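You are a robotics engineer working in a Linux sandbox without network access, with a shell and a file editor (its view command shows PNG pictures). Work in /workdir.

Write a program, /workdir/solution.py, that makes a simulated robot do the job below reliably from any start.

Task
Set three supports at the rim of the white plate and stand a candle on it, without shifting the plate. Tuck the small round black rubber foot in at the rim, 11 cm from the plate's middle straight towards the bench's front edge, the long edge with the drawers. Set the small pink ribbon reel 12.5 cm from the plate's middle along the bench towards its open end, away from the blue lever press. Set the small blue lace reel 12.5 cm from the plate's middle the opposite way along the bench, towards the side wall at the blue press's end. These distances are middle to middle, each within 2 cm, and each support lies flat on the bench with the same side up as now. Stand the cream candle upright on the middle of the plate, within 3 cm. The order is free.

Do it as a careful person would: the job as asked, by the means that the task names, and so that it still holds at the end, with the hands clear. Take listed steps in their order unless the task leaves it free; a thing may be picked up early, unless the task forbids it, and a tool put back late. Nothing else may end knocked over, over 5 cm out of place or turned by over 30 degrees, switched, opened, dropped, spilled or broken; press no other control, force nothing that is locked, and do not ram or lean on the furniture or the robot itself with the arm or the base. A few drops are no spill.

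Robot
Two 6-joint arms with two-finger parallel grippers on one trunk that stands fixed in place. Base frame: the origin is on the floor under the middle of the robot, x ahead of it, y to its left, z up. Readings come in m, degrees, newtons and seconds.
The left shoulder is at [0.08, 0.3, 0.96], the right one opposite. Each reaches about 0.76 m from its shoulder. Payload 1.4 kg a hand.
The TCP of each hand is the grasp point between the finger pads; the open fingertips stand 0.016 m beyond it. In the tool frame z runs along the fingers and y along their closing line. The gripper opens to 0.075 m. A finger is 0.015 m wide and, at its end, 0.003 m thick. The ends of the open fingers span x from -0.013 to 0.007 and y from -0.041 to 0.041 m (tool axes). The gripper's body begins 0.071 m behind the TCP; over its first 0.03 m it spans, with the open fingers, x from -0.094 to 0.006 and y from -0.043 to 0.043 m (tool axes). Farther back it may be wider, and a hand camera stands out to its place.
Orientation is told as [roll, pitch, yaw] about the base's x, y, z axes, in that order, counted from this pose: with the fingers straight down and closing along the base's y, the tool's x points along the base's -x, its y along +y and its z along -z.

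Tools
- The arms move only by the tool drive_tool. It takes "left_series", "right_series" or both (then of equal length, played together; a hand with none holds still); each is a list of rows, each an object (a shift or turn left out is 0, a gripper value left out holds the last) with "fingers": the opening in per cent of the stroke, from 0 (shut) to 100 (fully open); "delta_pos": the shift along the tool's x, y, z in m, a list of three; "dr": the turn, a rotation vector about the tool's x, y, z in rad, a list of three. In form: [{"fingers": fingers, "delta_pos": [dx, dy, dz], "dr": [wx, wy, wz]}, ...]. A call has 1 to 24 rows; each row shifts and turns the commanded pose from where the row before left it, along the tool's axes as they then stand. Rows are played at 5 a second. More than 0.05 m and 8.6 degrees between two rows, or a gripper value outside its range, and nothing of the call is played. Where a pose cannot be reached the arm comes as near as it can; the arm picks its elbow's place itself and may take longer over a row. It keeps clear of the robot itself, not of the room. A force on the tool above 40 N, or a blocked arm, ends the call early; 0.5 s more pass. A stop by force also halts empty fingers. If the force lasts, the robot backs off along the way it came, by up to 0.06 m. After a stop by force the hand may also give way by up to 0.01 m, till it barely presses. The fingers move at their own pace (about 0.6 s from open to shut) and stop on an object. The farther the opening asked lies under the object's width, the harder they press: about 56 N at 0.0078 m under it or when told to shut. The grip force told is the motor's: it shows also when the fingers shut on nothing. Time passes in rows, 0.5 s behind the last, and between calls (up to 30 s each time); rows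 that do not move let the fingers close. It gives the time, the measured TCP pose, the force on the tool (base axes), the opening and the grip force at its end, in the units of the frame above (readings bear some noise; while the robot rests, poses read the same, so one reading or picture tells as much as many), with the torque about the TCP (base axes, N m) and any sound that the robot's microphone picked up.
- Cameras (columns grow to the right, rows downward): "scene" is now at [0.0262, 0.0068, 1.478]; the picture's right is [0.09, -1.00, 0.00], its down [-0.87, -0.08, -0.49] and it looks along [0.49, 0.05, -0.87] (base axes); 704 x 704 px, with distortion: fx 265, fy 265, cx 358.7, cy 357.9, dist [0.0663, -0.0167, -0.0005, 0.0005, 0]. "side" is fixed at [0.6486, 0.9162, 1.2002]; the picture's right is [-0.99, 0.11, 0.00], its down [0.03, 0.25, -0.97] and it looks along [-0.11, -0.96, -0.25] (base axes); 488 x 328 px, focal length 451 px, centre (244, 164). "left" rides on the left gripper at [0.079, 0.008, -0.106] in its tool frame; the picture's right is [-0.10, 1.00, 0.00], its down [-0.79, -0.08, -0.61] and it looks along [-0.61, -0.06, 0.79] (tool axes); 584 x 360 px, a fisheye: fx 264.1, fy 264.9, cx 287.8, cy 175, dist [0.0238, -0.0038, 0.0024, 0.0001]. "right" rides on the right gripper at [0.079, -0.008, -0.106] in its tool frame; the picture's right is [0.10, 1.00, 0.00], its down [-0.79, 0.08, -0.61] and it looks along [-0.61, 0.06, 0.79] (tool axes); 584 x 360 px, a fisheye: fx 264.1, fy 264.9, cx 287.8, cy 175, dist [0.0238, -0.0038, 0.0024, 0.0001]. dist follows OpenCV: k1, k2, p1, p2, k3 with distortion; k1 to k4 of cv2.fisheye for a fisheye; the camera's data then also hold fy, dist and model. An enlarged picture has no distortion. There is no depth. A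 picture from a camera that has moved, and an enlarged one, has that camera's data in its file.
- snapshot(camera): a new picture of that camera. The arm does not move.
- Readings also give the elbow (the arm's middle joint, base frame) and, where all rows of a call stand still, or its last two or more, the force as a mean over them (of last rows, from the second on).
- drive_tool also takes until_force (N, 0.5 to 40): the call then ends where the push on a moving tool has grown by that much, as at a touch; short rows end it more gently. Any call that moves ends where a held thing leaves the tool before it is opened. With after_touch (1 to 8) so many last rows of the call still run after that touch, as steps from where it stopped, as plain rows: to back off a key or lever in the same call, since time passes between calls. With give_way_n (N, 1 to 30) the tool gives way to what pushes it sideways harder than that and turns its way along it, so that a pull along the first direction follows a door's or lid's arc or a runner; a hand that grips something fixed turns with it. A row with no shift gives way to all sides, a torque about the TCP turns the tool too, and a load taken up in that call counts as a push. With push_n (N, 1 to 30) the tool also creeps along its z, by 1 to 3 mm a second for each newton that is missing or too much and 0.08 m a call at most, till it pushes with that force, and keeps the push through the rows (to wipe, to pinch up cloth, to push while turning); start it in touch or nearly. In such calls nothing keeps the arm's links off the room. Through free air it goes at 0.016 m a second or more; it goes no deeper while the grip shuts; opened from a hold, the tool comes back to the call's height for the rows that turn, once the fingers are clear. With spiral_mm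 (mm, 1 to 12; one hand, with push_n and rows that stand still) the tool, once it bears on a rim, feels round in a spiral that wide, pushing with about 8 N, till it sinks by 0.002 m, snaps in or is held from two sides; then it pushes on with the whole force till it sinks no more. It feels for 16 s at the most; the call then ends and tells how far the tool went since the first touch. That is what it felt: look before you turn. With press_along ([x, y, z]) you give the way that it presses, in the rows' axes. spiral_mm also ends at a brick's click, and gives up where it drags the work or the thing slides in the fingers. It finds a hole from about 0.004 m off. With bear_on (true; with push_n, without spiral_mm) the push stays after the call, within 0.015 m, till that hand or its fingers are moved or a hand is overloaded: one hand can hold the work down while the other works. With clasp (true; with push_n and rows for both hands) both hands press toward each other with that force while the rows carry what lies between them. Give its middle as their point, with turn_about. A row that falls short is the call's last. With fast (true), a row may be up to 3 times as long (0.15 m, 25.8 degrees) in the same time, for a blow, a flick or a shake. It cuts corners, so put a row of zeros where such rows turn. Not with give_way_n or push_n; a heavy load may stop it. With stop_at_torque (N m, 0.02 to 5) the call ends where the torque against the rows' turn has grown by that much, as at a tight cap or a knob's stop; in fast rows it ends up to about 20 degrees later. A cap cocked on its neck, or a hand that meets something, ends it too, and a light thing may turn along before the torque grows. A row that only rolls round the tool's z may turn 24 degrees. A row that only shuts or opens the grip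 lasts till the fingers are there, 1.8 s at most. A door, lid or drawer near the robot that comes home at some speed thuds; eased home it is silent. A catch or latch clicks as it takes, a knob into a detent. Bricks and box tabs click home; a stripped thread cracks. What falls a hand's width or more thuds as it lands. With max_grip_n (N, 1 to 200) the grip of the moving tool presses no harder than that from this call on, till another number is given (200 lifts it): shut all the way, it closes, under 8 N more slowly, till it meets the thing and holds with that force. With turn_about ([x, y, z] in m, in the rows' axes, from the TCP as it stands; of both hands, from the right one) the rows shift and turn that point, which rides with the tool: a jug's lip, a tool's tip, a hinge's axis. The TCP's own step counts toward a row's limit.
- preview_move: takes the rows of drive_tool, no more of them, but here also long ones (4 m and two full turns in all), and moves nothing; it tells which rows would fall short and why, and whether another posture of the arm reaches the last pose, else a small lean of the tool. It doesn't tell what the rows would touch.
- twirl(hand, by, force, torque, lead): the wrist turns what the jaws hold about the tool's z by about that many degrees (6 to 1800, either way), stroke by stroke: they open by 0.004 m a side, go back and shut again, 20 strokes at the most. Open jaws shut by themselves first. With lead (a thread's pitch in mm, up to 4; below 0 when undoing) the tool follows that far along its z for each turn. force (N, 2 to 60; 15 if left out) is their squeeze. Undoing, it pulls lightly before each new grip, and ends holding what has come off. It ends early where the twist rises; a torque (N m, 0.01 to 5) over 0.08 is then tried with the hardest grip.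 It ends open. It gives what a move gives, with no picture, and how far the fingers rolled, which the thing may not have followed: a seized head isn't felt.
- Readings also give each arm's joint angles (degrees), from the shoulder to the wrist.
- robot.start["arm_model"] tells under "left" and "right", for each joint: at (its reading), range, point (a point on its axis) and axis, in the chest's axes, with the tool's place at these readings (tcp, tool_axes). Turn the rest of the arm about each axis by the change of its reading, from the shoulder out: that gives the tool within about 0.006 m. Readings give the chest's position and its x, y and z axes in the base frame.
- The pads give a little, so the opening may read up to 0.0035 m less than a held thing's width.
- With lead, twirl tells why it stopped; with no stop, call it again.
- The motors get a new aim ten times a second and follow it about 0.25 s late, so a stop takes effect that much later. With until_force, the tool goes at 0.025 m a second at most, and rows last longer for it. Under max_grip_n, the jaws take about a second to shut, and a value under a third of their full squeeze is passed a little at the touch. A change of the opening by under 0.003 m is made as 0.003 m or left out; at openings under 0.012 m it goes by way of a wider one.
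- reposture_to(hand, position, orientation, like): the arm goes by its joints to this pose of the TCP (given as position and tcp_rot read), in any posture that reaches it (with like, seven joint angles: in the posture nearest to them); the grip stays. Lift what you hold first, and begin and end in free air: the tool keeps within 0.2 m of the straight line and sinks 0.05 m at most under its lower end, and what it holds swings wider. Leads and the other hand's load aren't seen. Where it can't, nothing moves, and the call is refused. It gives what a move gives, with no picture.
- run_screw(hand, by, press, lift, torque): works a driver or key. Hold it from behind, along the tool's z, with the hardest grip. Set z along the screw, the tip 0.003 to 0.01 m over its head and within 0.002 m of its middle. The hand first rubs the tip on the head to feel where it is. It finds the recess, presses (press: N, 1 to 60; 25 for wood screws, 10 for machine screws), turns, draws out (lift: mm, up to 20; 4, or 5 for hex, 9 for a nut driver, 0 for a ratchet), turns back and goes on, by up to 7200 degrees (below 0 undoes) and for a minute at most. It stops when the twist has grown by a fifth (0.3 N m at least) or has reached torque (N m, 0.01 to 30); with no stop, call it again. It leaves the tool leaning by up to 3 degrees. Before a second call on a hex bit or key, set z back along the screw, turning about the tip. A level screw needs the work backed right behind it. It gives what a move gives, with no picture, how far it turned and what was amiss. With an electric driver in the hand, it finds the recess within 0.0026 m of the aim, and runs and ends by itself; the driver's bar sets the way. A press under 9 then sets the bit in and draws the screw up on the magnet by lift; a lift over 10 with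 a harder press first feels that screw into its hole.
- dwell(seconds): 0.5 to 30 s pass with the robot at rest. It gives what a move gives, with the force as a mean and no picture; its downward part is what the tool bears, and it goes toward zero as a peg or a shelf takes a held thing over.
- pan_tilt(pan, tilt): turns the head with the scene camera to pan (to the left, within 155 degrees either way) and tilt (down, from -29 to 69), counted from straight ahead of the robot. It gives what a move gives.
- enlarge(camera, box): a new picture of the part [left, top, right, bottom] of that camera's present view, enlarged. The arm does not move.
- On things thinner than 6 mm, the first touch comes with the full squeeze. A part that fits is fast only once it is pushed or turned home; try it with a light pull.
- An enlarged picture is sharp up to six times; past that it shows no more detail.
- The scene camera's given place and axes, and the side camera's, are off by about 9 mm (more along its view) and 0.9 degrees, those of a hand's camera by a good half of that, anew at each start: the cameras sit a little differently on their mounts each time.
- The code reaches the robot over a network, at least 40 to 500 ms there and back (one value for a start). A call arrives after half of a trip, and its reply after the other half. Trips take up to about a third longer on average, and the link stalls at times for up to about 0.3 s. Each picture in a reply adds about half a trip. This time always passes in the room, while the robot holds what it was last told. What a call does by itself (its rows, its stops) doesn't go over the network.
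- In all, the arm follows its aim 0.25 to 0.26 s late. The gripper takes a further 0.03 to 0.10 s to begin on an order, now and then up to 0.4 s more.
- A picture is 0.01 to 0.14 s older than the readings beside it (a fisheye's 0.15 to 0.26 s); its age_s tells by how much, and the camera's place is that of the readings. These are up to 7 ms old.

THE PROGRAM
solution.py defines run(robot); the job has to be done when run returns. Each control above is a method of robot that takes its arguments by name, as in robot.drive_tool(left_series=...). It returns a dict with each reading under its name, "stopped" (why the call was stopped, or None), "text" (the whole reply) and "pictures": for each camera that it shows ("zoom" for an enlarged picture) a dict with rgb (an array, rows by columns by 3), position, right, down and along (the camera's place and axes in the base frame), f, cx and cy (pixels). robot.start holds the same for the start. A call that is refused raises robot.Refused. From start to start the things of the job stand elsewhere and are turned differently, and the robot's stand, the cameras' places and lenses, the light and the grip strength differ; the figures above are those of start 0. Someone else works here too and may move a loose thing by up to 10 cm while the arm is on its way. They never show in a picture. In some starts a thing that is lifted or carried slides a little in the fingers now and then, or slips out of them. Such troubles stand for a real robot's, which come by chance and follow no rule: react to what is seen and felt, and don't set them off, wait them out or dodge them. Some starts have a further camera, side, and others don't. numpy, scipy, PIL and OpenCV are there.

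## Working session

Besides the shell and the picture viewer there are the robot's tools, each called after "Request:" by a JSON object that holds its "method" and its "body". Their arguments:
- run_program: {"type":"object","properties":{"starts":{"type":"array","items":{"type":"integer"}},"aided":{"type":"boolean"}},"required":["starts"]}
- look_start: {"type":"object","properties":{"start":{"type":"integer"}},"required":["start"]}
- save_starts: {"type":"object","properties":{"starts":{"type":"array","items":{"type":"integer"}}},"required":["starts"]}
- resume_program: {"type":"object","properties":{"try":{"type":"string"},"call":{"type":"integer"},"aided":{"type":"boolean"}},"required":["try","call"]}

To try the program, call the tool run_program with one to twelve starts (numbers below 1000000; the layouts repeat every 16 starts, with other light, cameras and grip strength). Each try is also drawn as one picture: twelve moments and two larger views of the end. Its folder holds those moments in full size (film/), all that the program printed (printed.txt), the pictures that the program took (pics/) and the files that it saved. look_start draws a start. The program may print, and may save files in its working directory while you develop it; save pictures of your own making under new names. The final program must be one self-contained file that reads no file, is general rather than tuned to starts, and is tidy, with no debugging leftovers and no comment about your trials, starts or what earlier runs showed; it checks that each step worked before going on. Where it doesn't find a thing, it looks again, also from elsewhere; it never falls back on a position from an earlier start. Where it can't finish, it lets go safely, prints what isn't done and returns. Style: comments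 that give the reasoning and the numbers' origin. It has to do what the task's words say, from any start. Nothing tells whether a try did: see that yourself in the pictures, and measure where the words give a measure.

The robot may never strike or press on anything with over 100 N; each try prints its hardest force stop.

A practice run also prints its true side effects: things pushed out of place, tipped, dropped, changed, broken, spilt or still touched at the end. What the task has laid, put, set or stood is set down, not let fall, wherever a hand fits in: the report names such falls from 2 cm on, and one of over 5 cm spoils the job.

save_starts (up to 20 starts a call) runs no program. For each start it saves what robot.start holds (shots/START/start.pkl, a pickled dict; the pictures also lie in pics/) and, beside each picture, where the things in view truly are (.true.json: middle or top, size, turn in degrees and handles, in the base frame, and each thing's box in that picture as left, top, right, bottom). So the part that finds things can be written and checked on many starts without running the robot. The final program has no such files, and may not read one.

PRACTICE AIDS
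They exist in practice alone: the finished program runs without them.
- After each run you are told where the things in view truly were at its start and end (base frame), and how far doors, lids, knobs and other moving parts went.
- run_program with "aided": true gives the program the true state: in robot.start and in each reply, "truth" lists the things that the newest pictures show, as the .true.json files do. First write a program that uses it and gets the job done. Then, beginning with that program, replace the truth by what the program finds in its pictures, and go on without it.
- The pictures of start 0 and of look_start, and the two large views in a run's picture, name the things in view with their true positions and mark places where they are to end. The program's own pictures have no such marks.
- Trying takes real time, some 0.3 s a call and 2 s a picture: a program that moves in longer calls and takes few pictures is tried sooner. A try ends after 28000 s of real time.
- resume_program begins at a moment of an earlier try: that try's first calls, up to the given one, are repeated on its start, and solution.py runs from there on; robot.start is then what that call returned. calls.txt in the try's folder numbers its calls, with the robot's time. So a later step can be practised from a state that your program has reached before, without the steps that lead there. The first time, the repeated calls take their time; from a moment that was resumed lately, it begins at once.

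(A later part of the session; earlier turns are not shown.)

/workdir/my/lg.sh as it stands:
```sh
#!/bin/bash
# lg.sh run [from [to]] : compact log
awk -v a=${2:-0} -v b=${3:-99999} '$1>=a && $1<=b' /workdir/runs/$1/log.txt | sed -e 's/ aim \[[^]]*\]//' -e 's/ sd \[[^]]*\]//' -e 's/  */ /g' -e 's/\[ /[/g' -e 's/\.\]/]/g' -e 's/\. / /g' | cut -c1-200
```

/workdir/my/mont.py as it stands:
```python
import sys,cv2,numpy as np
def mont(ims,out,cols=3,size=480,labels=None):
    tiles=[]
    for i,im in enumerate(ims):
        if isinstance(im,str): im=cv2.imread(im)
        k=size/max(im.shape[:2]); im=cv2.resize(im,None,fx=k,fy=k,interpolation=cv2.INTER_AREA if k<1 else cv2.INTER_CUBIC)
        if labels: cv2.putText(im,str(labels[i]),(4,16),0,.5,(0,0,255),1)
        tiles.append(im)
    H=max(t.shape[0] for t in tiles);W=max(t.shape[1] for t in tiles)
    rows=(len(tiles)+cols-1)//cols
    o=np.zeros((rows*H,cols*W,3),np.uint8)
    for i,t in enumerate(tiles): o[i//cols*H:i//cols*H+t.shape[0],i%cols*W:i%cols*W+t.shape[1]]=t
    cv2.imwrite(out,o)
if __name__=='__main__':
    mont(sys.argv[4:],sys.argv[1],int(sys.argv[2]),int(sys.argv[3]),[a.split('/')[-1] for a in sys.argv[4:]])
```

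Request:
{"method": "run_program", "body": {"starts": [1], "aided": true}}

```text
start 1: the program ran to its end; ended at 379 s after 285 calls; force stops 0; side effects: none; picture: runs/007_start1/film.png
truly, at the start (base frame, m): rubber foot middle [0.547, -0.262, 0.864], turned 175.0 degrees; bench front edge top [0.455, -0.332, 0.86], turned -90.0 degrees; ribbon reel middle [0.515, 0.384, 0.87], turned 44.0 degrees; bench top top [0.855, -0.332, 0.86], turned -90.0 degrees; lace reel middle [0.514, -0.215, 0.87], turned 44.0 degrees; candle middle [0.539, 0.259, 0.91], turned 32.0 degrees; plate middle [0.618, -0.012, 0.872], turned -90.0 degrees; laundry soap bar middle [0.41, -0.391, 0.877], turned -90.0 degrees; middle bench drawer middle [0.522, -0.332, 0.722], slid to 0.0 (shut 0.0, open 0.328); battery tester contact arm middle [0.468, -0.496, 0.956], turned to 95.0 degrees (shut 0.0, open 95.0); left bench drawer middle [0.522, 0.174, 0.721], slid to 0.0 (shut 0.0, open 0.328); battery tester middle [0.453, -0.531, 0.902], turned -90.0 degrees; battery tester test button middle [0.438, -0.551, 0.877], slid to -0.0 (shut 0.0, open 0.002); rechargeable battery middle [0.663, -0.406, 0.871], turned 17.0 degrees; rechargeable battery middle [0.676, -0.448, 0.871], turned -76.0 degrees; rechargeable battery middle [0.702, -0.396, 0.871], turned 62.0 degrees
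truly, at the end (base frame, m): rubber foot middle [0.495, -0.015, 0.864], turned -109.0 degrees; bench front edge top [0.455, -0.332, 0.86], turned -90.0 degrees; ribbon reel middle [0.62, 0.124, 0.87], turned -19.0 degrees; bench top top [0.855, -0.332, 0.86], turned -90.0 degrees; lace reel middle [0.619, -0.151, 0.87], turned 111.0 degrees; candle middle [0.619, -0.013, 0.915], turned 8.0 degrees; plate middle [0.618, -0.012, 0.872], turned -90.0 degrees; battery tester contact arm middle [0.468, -0.496, 0.956], turned to 95.0 degrees (shut 0.0, open 95.0); battery tester test button middle [0.438, -0.551, 0.877], slid to -0.0 (shut 0.0, open 0.002); battery tester middle [0.453, -0.531, 0.902], turned -90.0 degrees; laundry soap bar middle [0.41, -0.391, 0.877], turned -90.0 degrees; checked tea towel middle [0.472, -0.852, 0.861], its own corners [[0.349, -0.726, 0.861], [0.345, -0.965, 0.861], [0.586, -0.972, 0.861], [0.591, -0.733, 0.861]], 100% lying open; rolled socks middle [0.636, -0.62, 0.883]; rechargeable battery middle [0.658, -0.49, 0.871], turned -174.0 degrees; press stud middle [0.64, -0.758, 0.866], turned -90.0 degrees; press stud middle [0.647, -0.79, 0.866], turned -90.0 degrees
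truly, parts that move: middle bench drawer slides from 0 (shut) to 328 (open) mm: 0 at the start, 0 to 0 on the way, 0 at the end; battery tester contact arm turns from 0 (shut) to 95 (open) degrees: 95 at the start, 95 to 95 on the way, 95 at the end; left bench drawer slides from 0 (shut) to 328 (open) mm: 0 at the start, 0 to 0 on the way, 0 at the end; battery tester test button slides from 0 (shut) to 2 (open) mm: -0 at the start, -0 to -0 on the way, -0 at the end; kitchen scale tare button slides from 0 (shut) to 2 (open) mm: -0 at the start, -0 to -0 on the way, -0 at the end; clothes peg jaw turns from 0 (shut) to 17 (open) degrees: -0 at the start, -0 to -0 on the way, -0 at the end; wind-up lantern power switch slides from 0 (shut) to 12 (open) mm: -0 at the start, -0 to -0 on the way, -0 at the end; clothes peg jaw turns from 0 (shut) to 17 (open) degrees: -0 at the start, -0 to -0 on the way, -0 at the end
Not done: []
```

```bash
cd /workdir; my/lg.sh 007_start1 86 | grep -E 'SURVEY|PLAN|ROUTE|DOWN|END|!!| NO |False'; echo; my/lg.sh 007_start1 122 175 | cut -c1-150
```

```text
 87.6 DOWN cost 0.0 open 0.075 hold [51.3 -0.2 47.1]
 105.6 #77 SURVEY [599 -4] ang 0.0 cand [2 -2] e[0.8 -0.5] ribb [-98 274] e[4.5 3.4] lace [-103 -78] e[0.9 -0.5] rubb [39 -250] e[0.3 -0.1]
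 105.6 PLAN ribbon reel 3.8 left ('pick 0.2', array([-4., 44]), 0.059) 0.2s
 132.1 ROUTE hold [7.6 0 17.9] end [0 7 0] [-66 44] h 0.030 len 0.27/0.27 5
 134.5 ROUTE hold [10.2 0 12.5] end [0 10 0] [-65 44] h 0.030 len 0.27/0.27 5
 147.8 #109 see ribbon reel NO score 0.14
 150.2 #111 see ribbon reel NO score -0.18
 150.2 DOWN cost 6.0 open 0.048 hold [9.9 1 15.1]
 172.0 #129 SURVEY [599 -4] ang 0.0 cand [2 -1] e[0.8 -0.4] ribb [6 11] e[3.6 0.2] lace [-103 -78] e[0.9 -0.5] rubb [39 -250] e[0.3 -0 ]
 172.0 PLAN lace reel 4.1 right ('pick 0.3', array([-4., 44]), 0.059) 0.2s
 197.8 ROUTE hold [11 -0 17.4] end [0 -10 0] [65 44] h 0.020 len 0.12/0.12 3
 209.4 DOWN cost 5.2 open 0.048 hold [12.5 -0.3 14.8]
 228.6 #170 SURVEY [599 -4] ang 0.0 cand [2 -1] e[0.8 -0.4] ribb [6 11] e[3.5 0.2] lace [2 -14] e[1 0.1] rubb [39 -250] e[0.3 -0 ]
 228.6 PLAN rubber foot 5.9 right ('pick 0.0', array([6., 41]), 0.049) 0.4s
 256.6 ROUTE hold [6.4 -0 15.7] end [-12.5 0 0 ] [3 41] h 0.020 len 0.27/0.26 5
 270.0 cor plate False miss [41.3 23.4 -10.1] [0.1 -1.7] shift [-20.4 5.8 2.3] twist [-3.1 -1.4 -0 ]
 270.0 ROUTE hold [23.3 -2.6 -17.8] end [-12.5 0 0 ] [107 41] h 0.020 len 0.11/0.08 3
 272.9 ROUTE hold [8.9 -0.6 12.4] end [-12.5 0 0 ] [3 41] h 0.020 len 0.08/0.08 3
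 276.0 cor plate False miss [27.3 21.7 -4.7] [-0.9 -2.4] shift [-12.9 -1.2 -0.3] twist [-3.7 -1.3 -0.7]
 276.0 ROUTE hold [13.5 -2.3 2 ] end [-12.5 0 0 ] [67 41] h 0.020 len 0.11/0.08 3
 278.8 cor plate False miss [26.7 21.7 -5.1] [-0.8 -1.8] shift [-12.9 -1.2 -0.3] twist [-3.7 -1.3 -0.7]
 283.2 ROUTE hold [7.8 0.4 13.3] end [-12.5 0 0 ] [3 41] h 0.020 len 0.05/0.05 3
 289.6 ROUTE hold [21.6 -2 -13.9] end [-10 0 0] [99 41] h 0.030 len 0.06/0.06 3
 295.1 DOWN cost 0.0 open 0.032 hold [7.8 -0.3 13.6]
 317.3 #241 SURVEY [599 -4] ang 0.0 cand [2 -1] e[0.8 -0.5] ribb [6 11] e[3.6 0.2] lace [2 -14] e[1 0.1] rubb [-30 26] e[1.7 0.2]
 317.3 PLAN rubber foot 6.1 left ('pick 0.0', array([-27., 41]), 0.049) 0.5s
 346.6 ROUTE hold [7.8 0 16.2] end [-12.5 0 0 ] [-4 41] h 0.020 len 0.03/0.03 3
 354.8 DOWN cost 6.6 open 0.038 hold [6.9 0.6 16.4]
 376.6 #285 SURVEY [599 -4] ang 0.0 cand [2 -1] e[0.8 -0.5] ribb [6 11] e[3.6 0.2] lace [2 -14] e[1 0.2] rubb [-11 -3] e[2.5 0 ]
 376.6 END calls 285 real 654

 123.7 #88 mv l [495 396 879] [-4 44] err [-0.3 0.8 1.5] [0.1 0.1 -0 ] F [-3.8, -0.6, 0.4] w 59.1 st 0.0
 124.7 #89 mv l [495 396 879] [-4 44] err [2.2 -0 2.2] [0.2 -0.5 0.3] F [-2.6, -0.4, -0.5] w 59.1 st 0.0
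 125.8 #90 mv l [495 396 879] [-4 44] err [2 0.1 1.3] [0 -0.4 0.2] F [-0.6, 0.1, 0.9] w 59.1 st 0.0
 125.8 #91 see ribbon reel OK score 0.75 seen 1.00 agree 0.98 d [0.2 0.2 -0.1] lean [0 -1.5]
 125.8 cor ribbon reel True miss [-0.2 -0.2 0.1] [-1.5 -0 ] shift [-14.4 7.3 -9.9] twist [0.2 3.8 -4 ]
 127.4 #92 mv l [495 396 879] [-4 44] err [2 0.9 0.9] [0.2 -0.5 0 ] F [0.1, 0.6, 2.1] w 59.1 st 0.0
 128.4 #93 mv l [495 396 879] [-4 44] err [0.6 -0.6 0.1] [0 -0.1 -0.1] F [2.4, 1.4, 0.5] w 59.1 st 0.0
 132.1 ROUTE hold [7.6 0 17.9] end [0 7 0] [-66 44] h 0.030 len 0.27/0.27 5
 133.4 #95 mv l [494 395 908] [-4 44] err [-3.8 -1.2 -10.8] [-0.5 1.4 0 ] F [0.5, -0.3, -2.9] w 30.6 st 0.0
 134.5 #96 mv l [494 395 908] [-4 44] err [-0.1 0.9 -0.8] [-0 0.2 0.1] F [4.9, 1.3, -1.9] w 30.6 st 0.0
 134.5 #97 see ribbon reel OK score 0.99 seen 0.55 agree 0.94 d [-5.6 0.4 2.2] lean [1.1 -1.5]
 134.5 #97 see plate OK score 0.75 seen 0.72 agree 0.81 d [-17.3 14.4 -5.9] lean [0.4 -0.3]
 134.5 cor plate True miss [17.3 -14.4 5.9] [-0.3 -0.4] shift [-10.8 4.5 -3.1] twist [0.1 3.6 -4.3]
 134.5 ROUTE hold [10.2 0 12.5] end [0 10 0] [-65 44] h 0.030 len 0.27/0.27 5
 136.1 #98 mv l [497 393 906] [-3 44] err [2.9 -0 9.4] [0.1 -1 0 ] F [1.7, 0.7, 1.4] w 30.6 st 0.0
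 137.2 #99 mv l [497 393 906] [-3 44] err [0.2 0.6 3.8] [0.2 -0.7 0.1] F [-3.1, -0.6, 0.5] w 30.6 st 0.0
 137.2 #100 see ribbon reel OK score 0.95 seen 0.57 agree 0.97 d [2.1 0.8 -1.7] lean [0.5 -3.9]
 137.2 #100 see plate OK score 0.73 seen 0.75 agree 0.85 d [4.9 -4.7 -2.5] lean [-0.1 -0.4]
 137.2 cor plate True miss [-4.9 4.7 2.5] [-0.4 0.1] shift [-12.1 5.6 -3.6] twist [0.2 3.6 -4.5]
 139.7 #101 mv l [520 330 908] [-19 44] err [-1.7 1.8 -3.6] [0.2 0.5 0.4] F [-5.3, -0.1, -0.4] w 30.6 st 0.0
 140.8 #102 mv l [520 330 908] [-19 44] err [-1.1 -0.3 -3.2] [0.3 0.3 0.1] F [-3.3, 0.2, -0.2] w 30.6 st 0.0
 140.8 #103 see ribbon reel OK score 0.84 seen 0.71 agree 0.68 d [-7.2 -8.7 0.5] lean [4.4 0.8]
 140.8 #103 see plate OK score 0.81 seen 1.00 agree 0.89 d [6.8 -8.4 -1.3] lean [-0.7 -0.2]
 140.8 cor plate True miss [-6.8 8.4 1.3] [-0.2 0.7] shift [-15.8 12.4 -2.3] twist [0.5 3.9 -4.4]
 143.2 #104 mv l [546 269 908] [-34 44] err [0.7 0.3 4.9] [-0.2 -0.6 0.1] F [-4.7, -0.2, -0.6] w 30.6 st 0.0
 144.3 #105 mv l [546 269 908] [-34 44] err [-0.3 -0.2 -1.4] [-0.1 0.3 -0.3] F [-4.7, -0.7, 0.1] w 30.6 st 0.0
 144.3 #106 see ribbon reel OK score 0.69 seen 0.72 agree 0.71 d [-4.5 -10.1 -1.7] lean [6.2 0.1]
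 144.3 #106 see plate OK score 0.77 seen 0.70 agree 0.88 d [-1.7 25.3 5.6] lean [-2 -0.7]
 144.3 cor plate True miss [1.7 -25.3 -5.6] [-0.7 2 ] shift [-18.9 11.6 -3.2] twist [0.6 4.4 -5 ]
 146.8 #107 mv l [571 207 908] [-50 44] err [1.4 1 1.7] [0.1 -0.5 0.1] F [-8.5, 0.4, -1.0] w 30.6 st 0.0
 147.8 #108 mv l [571 207 908] [-50 44] err [0.5 0.1 0.1] [-0 -0 0] F [-5.5, 0.4, -1.1] w 30.6 st 0.0
 147.8 #109 see ribbon reel NO score 0.14
 147.8 #109 see plate OK score 0.82 seen 0.60 agree 0.79 d [0 19.1 4.4] lean [-1.8 -1.1]
 147.8 cor plate True miss [-0 -19.1 -4.4] [-1.1 1.8] shift [-20.4 6.3 -5.7] twist [0.7 4.6 -5.8]
 150.2 #110 mv l [597 146 908] [-65 44] err [0.5 -0.2 0.1] [0.3 0.1 -0 ] F [-10.9, 0.6, -1.5] w 30.6 st 0.0
 150.2 #111 see ribbon reel NO score -0.18
 150.2 #111 see plate OK score 0.69 seen 0.49 agree 1.00 d [-1.5 -10 -4 ] lean [-0.2 -1.5]
 150.2 cor plate True miss [1.5 10 4 ] [-1.5 0.2] shift [-20.3 8.3 -5.6] twist [1.1 4.2 -5.9]
 150.2 DOWN cost 6.0 open 0.048 hold [9.9 1 15.1]
 152.4 #112 mv l [597 134 886] [-65 44] err [-0.1 -1.9 4.6] [-0.7 0.1 -1 ] F [-5.3, 1.2, 1.5] w 30.6 st 0.0
 153.4 #113 mv l [597 134 886] [-65 44] err [0.9 -0.1 -2.9] [0 0.1 -0 ] F [10.9, -0.7, 2.7] w 30.6 st 0.0
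 154.4 #114 mv l [597 134 886] [-65 44] err [0.7 -0.1 -3 ] [0 0.1 -0 ] F [5.2, 0.4, 1.5] w 30.6 st 0.0
 155.5 #115 mv l [597 134 881] [-65 44] err [0.6 -0.4 1.8] [-0.2 -0.5 0.3] F [-2.6, 0.8, 1.5] w 30.6 st 0.0
 156.7 #116 mv l [597 134 881] [-65 44] err [0.4 -0 2 ] [-0.3 -0.4 0.3] F [-0.3, 1.0, 0.7] w 30.6 st 0.0
 157.8 #117 mv l [597 134 881] [-65 44] err [-1.9 0.5 1.4] [0.2 0.3 0 ] F [-7.0, 0.5, -1.0] w 30.6 st 0.0
 158.8 #118 mv l [597 134 880] [-65 44] err [-0.1 0.1 1.8] [0.2 0.1 -0 ] F [-8.9, 2.4, 0.9] w 30.6 st 0.0
 159.9 #119 mv l [597 134 880] [-65 44] err [-0.1 -0 1.9] [0.2 0 0 ] F [-2.1, 1.0, 2.8] w 30.6 st 0.0
 160.9 #120 mv l [597 134 884] [-65 44] err [0 0 -1.8] [0 -0 0] F [-4.4, 1.3, 1.6] w 30.6 st 0.0
 164.2 #122 mv l [588 152 902] [-65 44] err [-0.6 -1.8 -15.1] [0.9 1.2 0 ] F [6.0, -0.6, -0.2] w 47.7 st 0.0
 166.0 #123 mv l [574 184 936] [-65 44] err [-0.4 0.8 -0.6] [0.1 0.4 -0 ] F [2.5, -0.8, -1.5] w 47.7 st 0.0
 170.6 #124 mv l [270 580 1040] [50 20] err [-0.5 -0.1 8.1] [1 -0.6 -0.8] F [-4.2, -4.9, -6.0] w 47.7 st 0.0
 172.0 #129 SURVEY [599 -4] ang 0.0 cand [2 -1] e[0.8 -0.4] ribb [6 11] e[3.6 0.2] lace [-103 -78] e[0.9 -0.5] rubb [39 -250] e[0.3 -0 ]
 172.0 PLAN lace reel 4.1 right ('pick 0.3', array([-4., 44]), 0.059) 0.2s
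```

```bash
cd /workdir; my/lg.sh 007_start1 245 296 | grep -E 'see'| cut -c1-130; python3 my/see.py 007_start1 97:p 103:p 106:p 109:p 111:p 97:r 103:r 109:r 111:r >/dev/null
```

```text
 245.9 #181 see rubber foot OK score 1.00 seen 1.00 agree 1.00 d [0.4 1.4 -0.3] lean [-0.8 -0.2]
 250.2 #185 see rubber foot OK score 1.00 seen 1.00 agree 1.00 d [0.1 0.4 0.4] lean [-1.3 -0.3]
 259.1 #191 see rubber foot OK score 0.91 seen 0.44 agree 1.00 d [2.1 0.4 -0.4] lean [-1.3 -0.2]
 259.1 #191 see plate OK score 0.87 seen 0.93 agree 0.92 d [2 3.5 -1.7] lean [-0.3 0.1]
 262.8 #194 see rubber foot OK score 0.83 seen 0.46 agree 1.00 d [-1.3 -0.2 -0.1] lean [-1 0.1]
 262.8 #194 see plate OK score 0.89 seen 0.72 agree 0.90 d [-4.4 -9 2.1] lean [-0.2 0.4]
 266.3 #197 see rubber foot OK score 0.92 seen 0.44 agree 1.00 d [-0.2 -0.6 0.2] lean [-1.3 0.2]
 266.3 #197 see plate OK score 0.85 seen 0.68 agree 0.96 d [-0.7 -3.5 2.9] lean [-0.5 0.1]
 270.0 #200 see rubber foot OK score 0.75 seen 0.31 agree 1.00 d [-34.9 -4.6 14.7] lean [-0.9 -0.6]
 270.0 #200 see plate OK score 0.70 seen 0.54 agree 0.70 d [-41.3 -23.4 10.1] lean [1.7 0.1]
 272.9 #203 see rubber foot OK score 0.65 seen 0.44 agree 1.00 d [30.5 4.2 -13.3] lean [0.6 0.5]
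 272.9 #203 see plate OK score 0.70 seen 0.41 agree 0.88 d [-22 -6.7 4.9] lean [0.2 0.4]
 276.0 #206 see rubber foot OK score 0.83 seen 0.40 agree 1.00 d [-10.2 -2.6 4.8] lean [-1.2 2.7]
 276.0 #206 see plate OK score 0.77 seen 0.57 agree 0.78 d [-27.3 -21.7 4.7] lean [2.4 -0.9]
 278.8 #209 see rubber foot OK score 0.83 seen 0.38 agree 1.00 d [1.3 -0.6 -0.9] lean [-1.4 3 ]
 278.8 #209 see plate OK score 0.73 seen 0.57 agree 0.74 d [-26.7 -21.7 5.1] lean [1.8 -0.8]
 283.2 #212 see rubber foot OK score 0.74 seen 0.42 agree 1.00 d [6.5 9 -3.9] lean [0.5 -0 ]
 283.2 #212 see plate OK score 0.84 seen 0.75 agree 0.92 d [8.9 -2.1 -5.5] lean [0.6 -0.4]
 285.9 #215 see rubber foot OK score 0.93 seen 0.46 agree 1.00 d [3.3 1.9 -1.3] lean [-0.7 -0.4]
 285.9 #215 see plate OK score 0.85 seen 0.72 agree 0.93 d [2.1 -0.2 -0.5] lean [0.3 -0.2]
 289.6 #218 see rubber foot OK score 0.71 seen 0.33 agree 1.00 d [-29.5 -12.8 12.8] lean [-0.9 -3.2]
 289.6 #218 see plate OK score 0.87 seen 0.50 agree 0.97 d [5.2 -2.4 2.2] lean [-0.6 -0 ]
 291.4 #220 see rubber foot OK score 0.63 seen 0.33 agree 1.00 d [-4.5 -1 1.4] lean [0.7 -2 ]
 291.4 #220 see plate OK score 0.84 seen 0.51 agree 0.95 d [6 -1.2 -0.1] lean [-0.5 -0 ]
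 295.1 #222 see rubber foot OK score 0.65 seen 0.46 agree 1.00 d [16.2 29 -12.6] lean [-0.7 0.1]
 295.1 #222 see plate OK score 0.84 seen 0.72 agree 0.90 d [2.1 -1.2 -6.2] lean [1.4 0.6]
```

View /workdir/my/m.png

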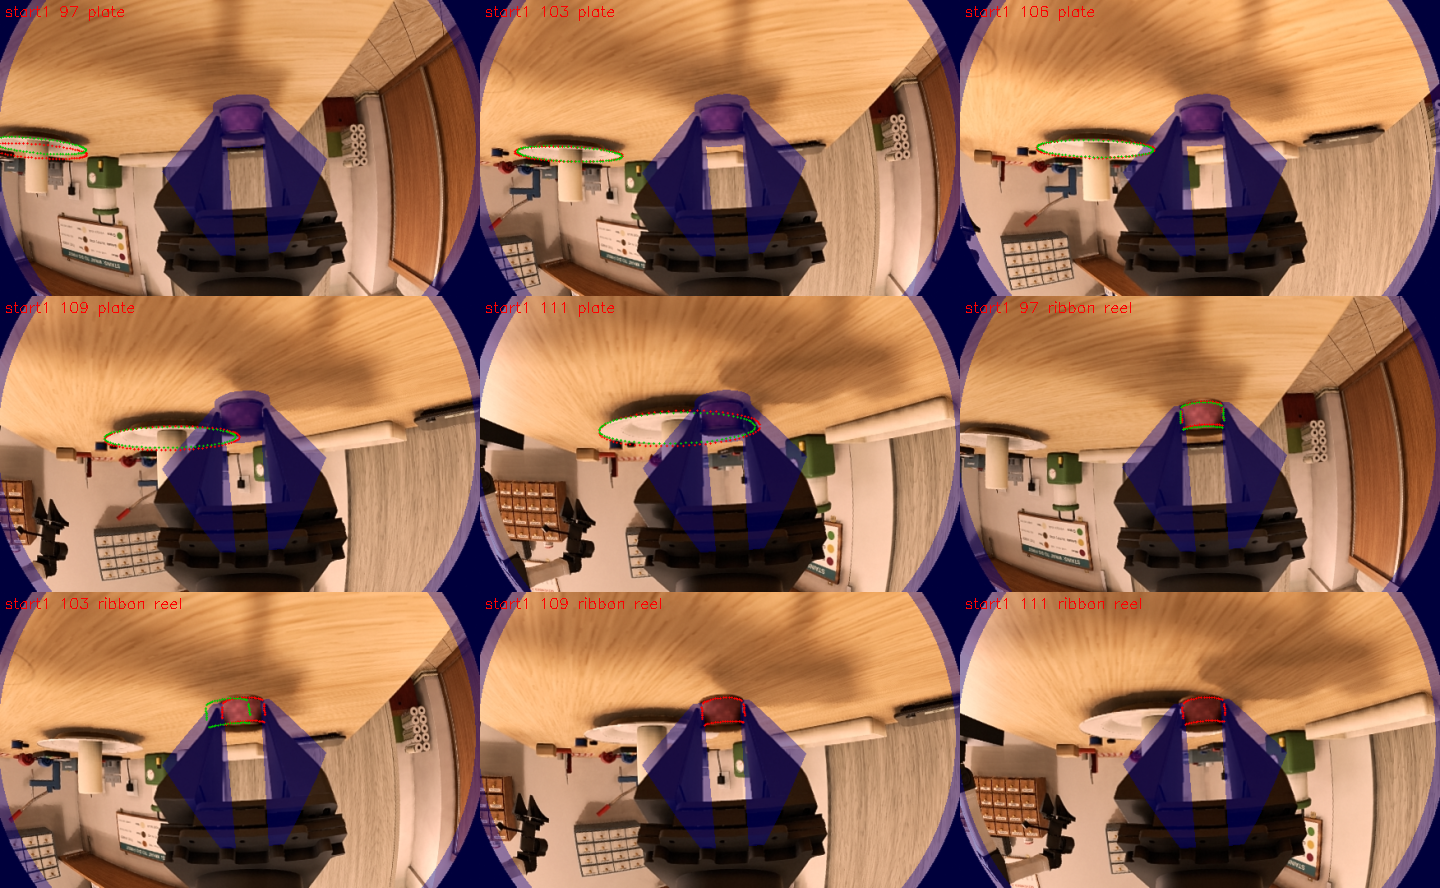

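```bash
cd /workdir && cat src/a_head.py src/b_vision.py
```

```text
"""Set three supports at the rim of the plate and stand the candle on it.

The head camera maps the bench. One thing at a time is then moved by whichever arm has the
most room for it, and the bench is mapped again, until all four are seen in their places.
The arms read several mm and degrees off, so the hand cameras keep correcting them: all five
things are upright and round, and the outline of such a thing tells where the hand truly is.
"""
from collections import namedtuple

import cv2
import numpy as np
from scipy import ndimage
from scipy.optimize import least_squares
from scipy.spatial.transform import Rotation

UP = np.array([0.0, 0.0, 1.0])
FLAT = np.array([1.0, 1.0, 0.0])
BENCH = 0.86            # height of the bench top
PLATE_FLOOR = 0.005     # the plate's flat middle lies this far above the bench ...
PLATE_WELL = 0.055      # ... and has this radius
STROKE = 0.075          # full opening of a gripper

PLATE, CANDLE, RIBBON, LACE, FOOT = "plate", "candle", "ribbon reel", "lace reel", "rubber foot"

# radius, height: the thing's size. low, high: (radius, height) of the lower and upper edge that a
# camera sees (of a reel, those of its coloured band); waist: the radius in between.
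# probe: how far to either side of an edge the colours are compared.
Shape = namedtuple("Shape", "radius height low high waist probe")
REEL = Shape(0.016, 0.020, (0.0141, 0.0023), (0.0152, 0.0177), 0.0144, 0.0025)
SHAPES = {
    PLATE: Shape(0.105, 0.024, (0.1046, 0.0215), (0.1045, 0.0227), None, 0.004),
    CANDLE: Shape(0.024, 0.100, (0.0232, 0.0015), (0.0228, 0.0995), 0.0239, 0.0017),
    RIBBON: REEL,
    LACE: REEL,
    FOOT: Shape(0.011, 0.009, (0.0102, 0.0006), (0.0103, 0.0083), 0.0108, 0.003),
}

# From the task: each place as (towards the front edge, towards the open end) from the plate's
# middle, and its tolerance. The tall candle comes first, since it is most in the hands' way.
GOALS = {
    CANDLE: ((0.0, 0.0), 0.03),
    RIBBON: ((0.0, 0.125), 0.02),
    LACE: ((0.0, -0.125), 0.02),
    FOOT: ((0.11, 0.0), 0.02),
}


class Setback(Exception):
    """A step did not work; the hand has to get clear and the bench be looked at again."""


def unit(v):
    return v / np.maximum(np.linalg.norm(v, axis=-1, keepdims=True), 1e-12)


def apart(a, b):
    """Distance as seen from above."""
    return np.hypot(a[..., 0] - b[..., 0], a[..., 1] - b[..., 1])


def ramp(x, low, high):
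    return np.clip((x - low) / (high - low), 0, 1)


def grid(*axes):
    return np.stack(np.meshgrid(*axes, indexing="ij"), -1)


def circle(radius, count=24):
    angle = np.linspace(0, 2 * np.pi, count, endpoint=False)
    return radius * np.c_[np.cos(angle), np.sin(angle), 0 * angle]


def cylinder(name, base, axis=UP, spare=0.0):
    """Points round the lower and the upper rim of a thing."""
    shape = SHAPES[name]
    turn = Rotation.from_rotvec(np.cross(UP, axis))
    ring = base + turn.apply(circle(shape.radius + spare))
    return np.r_[ring - spare * axis, ring + (shape.height + spare) * axis]


# ------------------------------------------------------------------------------------ pictures

class View:
    """A picture with its camera, whose colours are told relative to the bench's wood."""

    def __init__(self, picture, origin, axes):
        self.picture, self.origin, self.axes = picture, origin, axes
        self.blind = np.zeros(picture["rgb"].shape[:2], np.uint8)
        if picture.get("model") == "fisheye":       # its corners are black
            v, u = np.indices(self.blind.shape)
            self.blind[np.hypot(u - picture["cx"], v - picture["cy"]) > 1.1 * picture["f"]] = 1

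    def project(self, points):
        c = self.picture
        x, y, z = np.moveaxis((points - self.origin) @ self.axes, -1, 0)
        z, d = np.maximum(z, 1e-3), c.get("dist")
        u, v = x / z, y / z
        if c.get("model") == "fisheye":
            r = np.hypot(u, v) + 1e-12
            angle = np.arctan(r)
            k = angle / r * np.polyval([*d[3::-1], 1], angle ** 2)
            u, v = u * k, v * k
        elif d is not None:
            r2 = np.minimum(u * u + v * v, 3)       # the polynomial folds back outside the picture
            k = np.polyval([d[4], d[1], d[0], 1], r2)
            u, v = (u * k + 2 * d[2] * u * v + d[3] * (r2 + 2 * u * u),
                    v * k + 2 * d[3] * u * v + d[2] * (r2 + 2 * v * v))
        return np.stack([c["cx"] + c["f"] * u, c["cy"] + c.get("fy", c["f"]) * v], -1)

    def sample(self, image, points):
        """The image's values where the points show; NaN where they don't."""
        uv = (self.project(points) - 0.5).astype(np.float32).reshape(-1, 2)
        sheet = np.resize(uv, (len(uv) // 1000 + 1, 1000, 2))       # remap wants a 2-D layout
        values = cv2.remap(image, sheet, None, cv2.INTER_LINEAR, borderValue=(np.nan,) * 4)
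        depth = image.shape[2:]
        return values.reshape(-1, *depth)[:len(uv)].reshape(points.shape[:-1] + depth)

    def cover(self, mask, points):
        """Marks the convex body spanned by the points in a mask."""
        uv = np.clip(self.project(points), -3000, 3000).astype(np.int32)
        cv2.fillConvexPoly(mask, cv2.convexHull(uv), 1)

    def box(self, point, radius):
        """A square of the picture, for enlarge, that holds a ball round the point."""
        size = np.array(self.blind.shape[::-1])
        half = min(self.picture["f"] * radius / np.linalg.norm(point - self.origin), size.min() / 2)
        middle = np.clip(self.project(point), half, size - half)
        return [int(edge) for edge in (*(middle - half), *(middle + half))]

    def balance(self, near):
        """Takes out brightness and colour cast, by the wood that lies round a point."""
        log = np.log(cv2.GaussianBlur(self.picture["rgb"].astype(np.float32), (0, 0), 0.7) + 10)
        log[self.blind > 0] = np.nan
        steps = np.linspace(-0.2, 0.2, 81)
        wood = self.sample(log, near * FLAT + grid(steps, steps, [BENCH]).reshape(-1, 3))
        wood = wood[np.isfinite(wood[:, 0])]
        if len(wood):
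            yellow = wood @ [0.5, 0.5, -1]      # the wood is the yellowest thing on the bench
            log -= np.median(wood[yellow >= np.median(yellow)], 0)
        else:
            log[:] = np.nan
        mix = np.float32([[1 / 3, 1 / 3, 1 / 3], [1, -1, 0], [-0.5, -0.5, 1]]).T
        self.light, self.red, self.blue = np.moveaxis(log @ mix, -1, 0)
        self.colour = np.exp(log) @ mix * np.float32([0.5, 1, 1])   # edges: shadows count half
        return self

    def likeness(self, name):
        """How well each pixel has a thing's colour, 0 to 1. Against the wood, the plate measures
        0.3 to 0.45 in blue, the candle 0.17 to 0.3, the pink band 0.3 in red and in blue, the blue
        band 1.0 in blue and -0.4 in red, and the foot -1.5 in light."""
        if name == PLATE:
            return ramp(self.blue, 0.13, 0.27) * ramp(self.light, -0.8, -0.45)
        if name == CANDLE:
            return ramp(self.blue, 0.04, 0.18) * ramp(self.light, -0.8, -0.45)
        if name == RIBBON:
            return ramp(self.red, 0.05, 0.17) * ramp(self.blue, 0.1, 0.24)
        if name == LACE:
            return ramp(self.blue, 0.4, 0.7) * ramp(-self.red, 0.05, 0.2)
        return ramp(-self.light, 0.8, 1.25) * ramp(-self.blue, -1.0, -0.7)

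    def foreign(self):
        """1 where the picture shows anything but wood, lit or in shadow."""
        plain = (self.blue > 0.3) | (np.abs(self.red) > 0.2) | (self.light < -1.2)
        # Sheen makes the wood as pale as soap, but by degrees: judge against the median nearby.
        # A chequer of both extremes over the plainly foreign parts leaves that median unmoved.
        pale = cv2.GaussianBlur(np.nan_to_num(self.blue), (0, 0), self.picture["f"] / 250)
        chequer = np.indices(pale.shape).sum(0) % 2 * 255
        coded = np.where(plain, chequer, np.clip(128 + 400 * pale, 0, 255)).astype(np.uint8)
        level = (cv2.medianBlur(coded, int(0.1 * self.picture["f"]) * 2 + 1) - 128.0) / 400
        return (plain | (pale - level > 0.07)).astype(np.float32)


def outline(name, base, axis, eye, count):
    """Points on the outline that a thing shows to the eye, and the outward normals there."""
    shape = SHAPES[name]
    (low_r, low_z), (high_r, high_z) = shape.low, shape.high
    base = base[..., None, :]
    rise = ((eye - base) @ axis)[..., None]
    toward = eye - base - rise * axis
    limb = np.arccos(np.minimum(low_r / np.linalg.norm(toward, axis=-1, keepdims=True), 0.95))
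    toward = unit(toward)
    across = np.cross(axis, toward)
    spread = np.linspace(-1, 1, 2 * count if name == PLATE else count)[:, None]
    points, tangents = [], []

    def arc(radius, z, angle, sense):
        points.append(base + radius * (np.cos(angle) * toward + np.sin(angle) * across) + z * axis)
        tangents.append(sense * (np.cos(angle) * across - np.sin(angle) * toward))

    if name == PLATE:
        arc(low_r, low_z, 0.96 * spread * limb, 1)
        arc(high_r, high_z, np.pi + 0.96 * spread * (np.pi - limb), 1)
    else:
        arc(low_r, low_z, 0.8 * spread * limb, 1)
        if shape is REEL:       # the upper flange hides the band's upper corners
            arc(high_r, high_z, 0.65 * spread * limb, -1)
        else:
            above = rise > high_z
            far, near = np.pi + 0.85 * spread * (np.pi - limb), 0.8 * spread * limb
            arc(high_r, high_z, np.where(above, far, near), np.where(above, 1, -1))
        levels = np.linspace(0.1, 0.6 if shape is REEL else 0.9,
                             round(0.7 * count * shape.height / (2 * shape.radius)))
        for side in (1, -1):
            edge = shape.waist * (np.cos(limb) * toward + side * np.sin(limb) * across)
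            points.append(base + edge + (low_z + (high_z - low_z) * levels[:, None]) * axis)
            tangents.append(np.broadcast_to(side * axis, points[-1].shape))
    points = np.concatenate(points, -2)
    return points, unit(np.cross(np.concatenate(tangents, -2), eye - points))


def sieve(view, like, name, bases, axis=UP):
    """The places where the thing's body would look as it should."""
    shape = SHAPES[name]
    if name == PLATE:
        return bases
    face = bases + 0.9 * shape.radius * unit((view.origin - bases) * FLAT)
    bases = bases[np.fmax(*(view.sample(like, face + share * shape.height * axis)
                            for share in (0.3, 0.55))) > 0.3]
    if shape is REEL:       # its top is bare card, unlike that of a sock or a battery
        return bases[~(view.sample(like, bases + shape.height * axis) > 0.3)]
    if name == CANDLE:      # it is smooth all the way up, and hardly redder than the wood
        toward = unit(np.cross(np.cross(axis, view.origin - bases), axis))
        for aside, top in ((0, 0.091), (-0.6, 0.07), (0.6, 0.07)):      # fingers shade its sides
            face = bases + shape.radius * unit(toward + aside * np.cross(axis, toward))
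            line = face[:, None] + np.arange(0.026, top, 0.004)[:, None] * axis
            colour = view.sample(view.colour, line)
            rough = np.linalg.norm(np.diff(colour, 2, axis=1), axis=-1) > 0.08
            keep = ~rough.any(1) & ~(np.abs(colour[..., 1]) > 0.3).any(1)
            bases, toward = bases[keep], toward[keep]
    return bases


def search(view, like, name, bases, axis=UP):
    """Of the given places, the one where the thing's colour best ends at its outline, with a
    score from -1 to 1."""
    shape, best = SHAPES[name], (None, -1.0)
    bases = sieve(view, like, name, bases, axis)
    for part in np.array_split(bases, len(bases) // 4000 + 1) if len(bases) else ():
        points, normals = outline(name, part, axis, view.origin, 7)
        probe = shape.probe * normals
        if name == CANDLE:      # hardly a colour of its own, but long, sharp edges
            far_in, inside, outside, far_out = (view.sample(view.colour, points + k * probe)
                                                for k in (-3, -1, 1, 3))
            jump = np.linalg.norm(outside - inside - (far_out - far_in) / 3, axis=-1)
            votes = ramp(jump, 0.01, 0.045) * (0.7 + 0.3 * view.sample(like, points - 5 * probe))
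        else:
            inside, outside = view.sample(like, points - probe), view.sample(like, points + probe)
            votes = inside * (1 - outside) - 0.5 * (1 - inside)
        score = np.nansum(votes, -1) / np.maximum(np.isfinite(votes).sum(-1), 0.6 * votes.shape[-1])
        if score.max() > best[1]:
            best = part[score.argmax()], score.max()
    return best


def edges(view, like, name, points, normals, reach):
    """Looks along each normal for the edge. Gives its offset, a weight, the size of a pixel there
    and whether the point is in sight at all."""
    pixel = np.linalg.norm(points - view.origin, axis=-1) / view.picture["f"]
    half = int(2 * max(reach / pixel.mean(), 2)) + 6        # in samples, two to a pixel
    offsets = 0.5 * pixel[:, None] * np.arange(-half, half + 1)
    line = points[:, None] + offsets[..., None] * normals[:, None]
    colour, alike = view.sample(view.colour, line), view.sample(like, line)
    # An edge is a jump in colour over 2 px, beyond the smooth shading over 6 px. It counts more
    # with the thing's colour 3 px inside and not outside; but the candle's shaded side takes on
    # the wood's colour.
    jump = np.linalg.norm(colour[:, 8:-4] - colour[:, 4:-8]
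                          - (colour[:, 12:] - colour[:, :-12]) / 3, axis=-1)
    anyway = 1.0 if name == CANDLE else 0.15
    merit = (anyway + alike[:, :-12]) * (1 + 2 * anyway - alike[:, 12:]) / (1 + 2 * anyway) / (1 + anyway)
    merit = np.nan_to_num(jump * merit)
    merit *= np.exp(-0.7 * np.linspace(-1, 1, jump.shape[1]) ** 2)
    row, peak = np.arange(len(points)), merit.argmax(1)
    for _ in range(3):      # climb to the jump's own peak, to a fraction of a sample
        peak = np.clip(np.rint(peak).astype(int), 1, jump.shape[1] - 2)
        before, here, after = (jump[row, peak + k] for k in (-1, 0, 1))
        seen = np.isfinite(alike[row, peak] + alike[row, peak + 12] + alike[:, half])
        bend = np.minimum(2 * (before - 2 * here + after), -1e-6)
        peak = peak + np.nan_to_num(np.clip((before - after) / bend, -1, 1))
    weight = np.where(seen, ramp(merit.max(1), 0.002, 0.012), 0)
    return 0.5 * pixel * (peak + 6 - half), weight, pixel, seen


# covariance: of the base's shift and the axis's turn. seen: the share of the outline that is in
# sight. agree: the share of that which lies on an edge.
Fit = namedtuple("Fit", "base axis covariance seen agree")


def fit(view, like, name, base, axis=UP, shift=(0.03, 0.03, 0.03), lean=0.08):
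    """Fits a thing's outline to the picture's edges; shift and lean say how loose the guess is."""
    first_base, first_axis = base, axis
    prior = np.diag(1 / np.r_[shift, lean, lean, lean] ** 2)
    for reach in max(SHAPES[name].probe, 0.0025) * np.array([2, 1.5, 1, 0.7, 0.4, 0.4]):
        points, normals = outline(name, base, axis, view.origin, 20)
        offset, weight, pixel, seen = edges(view, like, name, points, normals, reach)
        slope = np.c_[normals, np.cross(points - base, normals)]
        pull = prior @ np.r_[first_base - base, np.cross(axis, first_axis)]
        noise, step = np.hypot(0.7 * pixel, 0.0004), np.zeros(6)
        for scale in reach * 0.7 ** np.arange(8):       # stray edges lose their say by degrees
            stray = (offset - slope @ step) / np.maximum(1.5 * noise, scale)
            say = weight / noise ** 2 / (1 + stray ** 2) / 3    # neighbours err alike, by threes
            information = slope.T @ (say[:, None] * slope) + prior
            step = np.linalg.solve(information, slope.T @ (say * offset) + pull)
        base, axis = base + step[:3], Rotation.from_rotvec(step[3:]).apply(axis)
    on_edge = (weight > 0.5) & (np.abs(offset - slope @ step) < 2 * noise)
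    return Fit(base, axis, np.linalg.inv(information), seen.mean(),
               on_edge.sum() / max(seen.sum(), 1))


def fingertip(view, guess):
    """The pixel of a black fingertip near the guessed point, or None without a bright ground."""
    mm = 0.001 * view.picture["f"] / np.linalg.norm(guess - view.origin)
    half = int(14 * mm)     # three times the error of the camera's mount
    left, top = view.project(guess).astype(int) - half
    patch = view.picture["rgb"][max(top, 0):top + 2 * half, max(left, 0):left + 2 * half]
    if patch.shape[:2] != (2 * half, 2 * half):
        return None
    grey = cv2.GaussianBlur(patch.astype(np.float32).mean(-1), (0, 0), 0.6)
    grey = cv2.resize(grey, None, fx=4, fy=4, interpolation=cv2.INTER_CUBIC)
    finger, ground = np.percentile(grey[-8:], 8), np.median(grey)
    if ground < 2.2 * finger:
        return None
    _, labels = cv2.connectedComponents((grey < 0.6 * finger + 0.4 * ground).astype(np.uint8))
    v, u = np.nonzero(labels == 1 + np.bincount(labels[-1], minlength=2)[1:].argmax())
    if not len(v) or v.min() == 0:
        return None
    end = v < v.min() + 4 * mm      # the finger comes in from below; this is its last millimetre
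    return np.array([left, top]) + (np.array([u[end].mean(), v[end].mean()]) + 0.5) / 4
```

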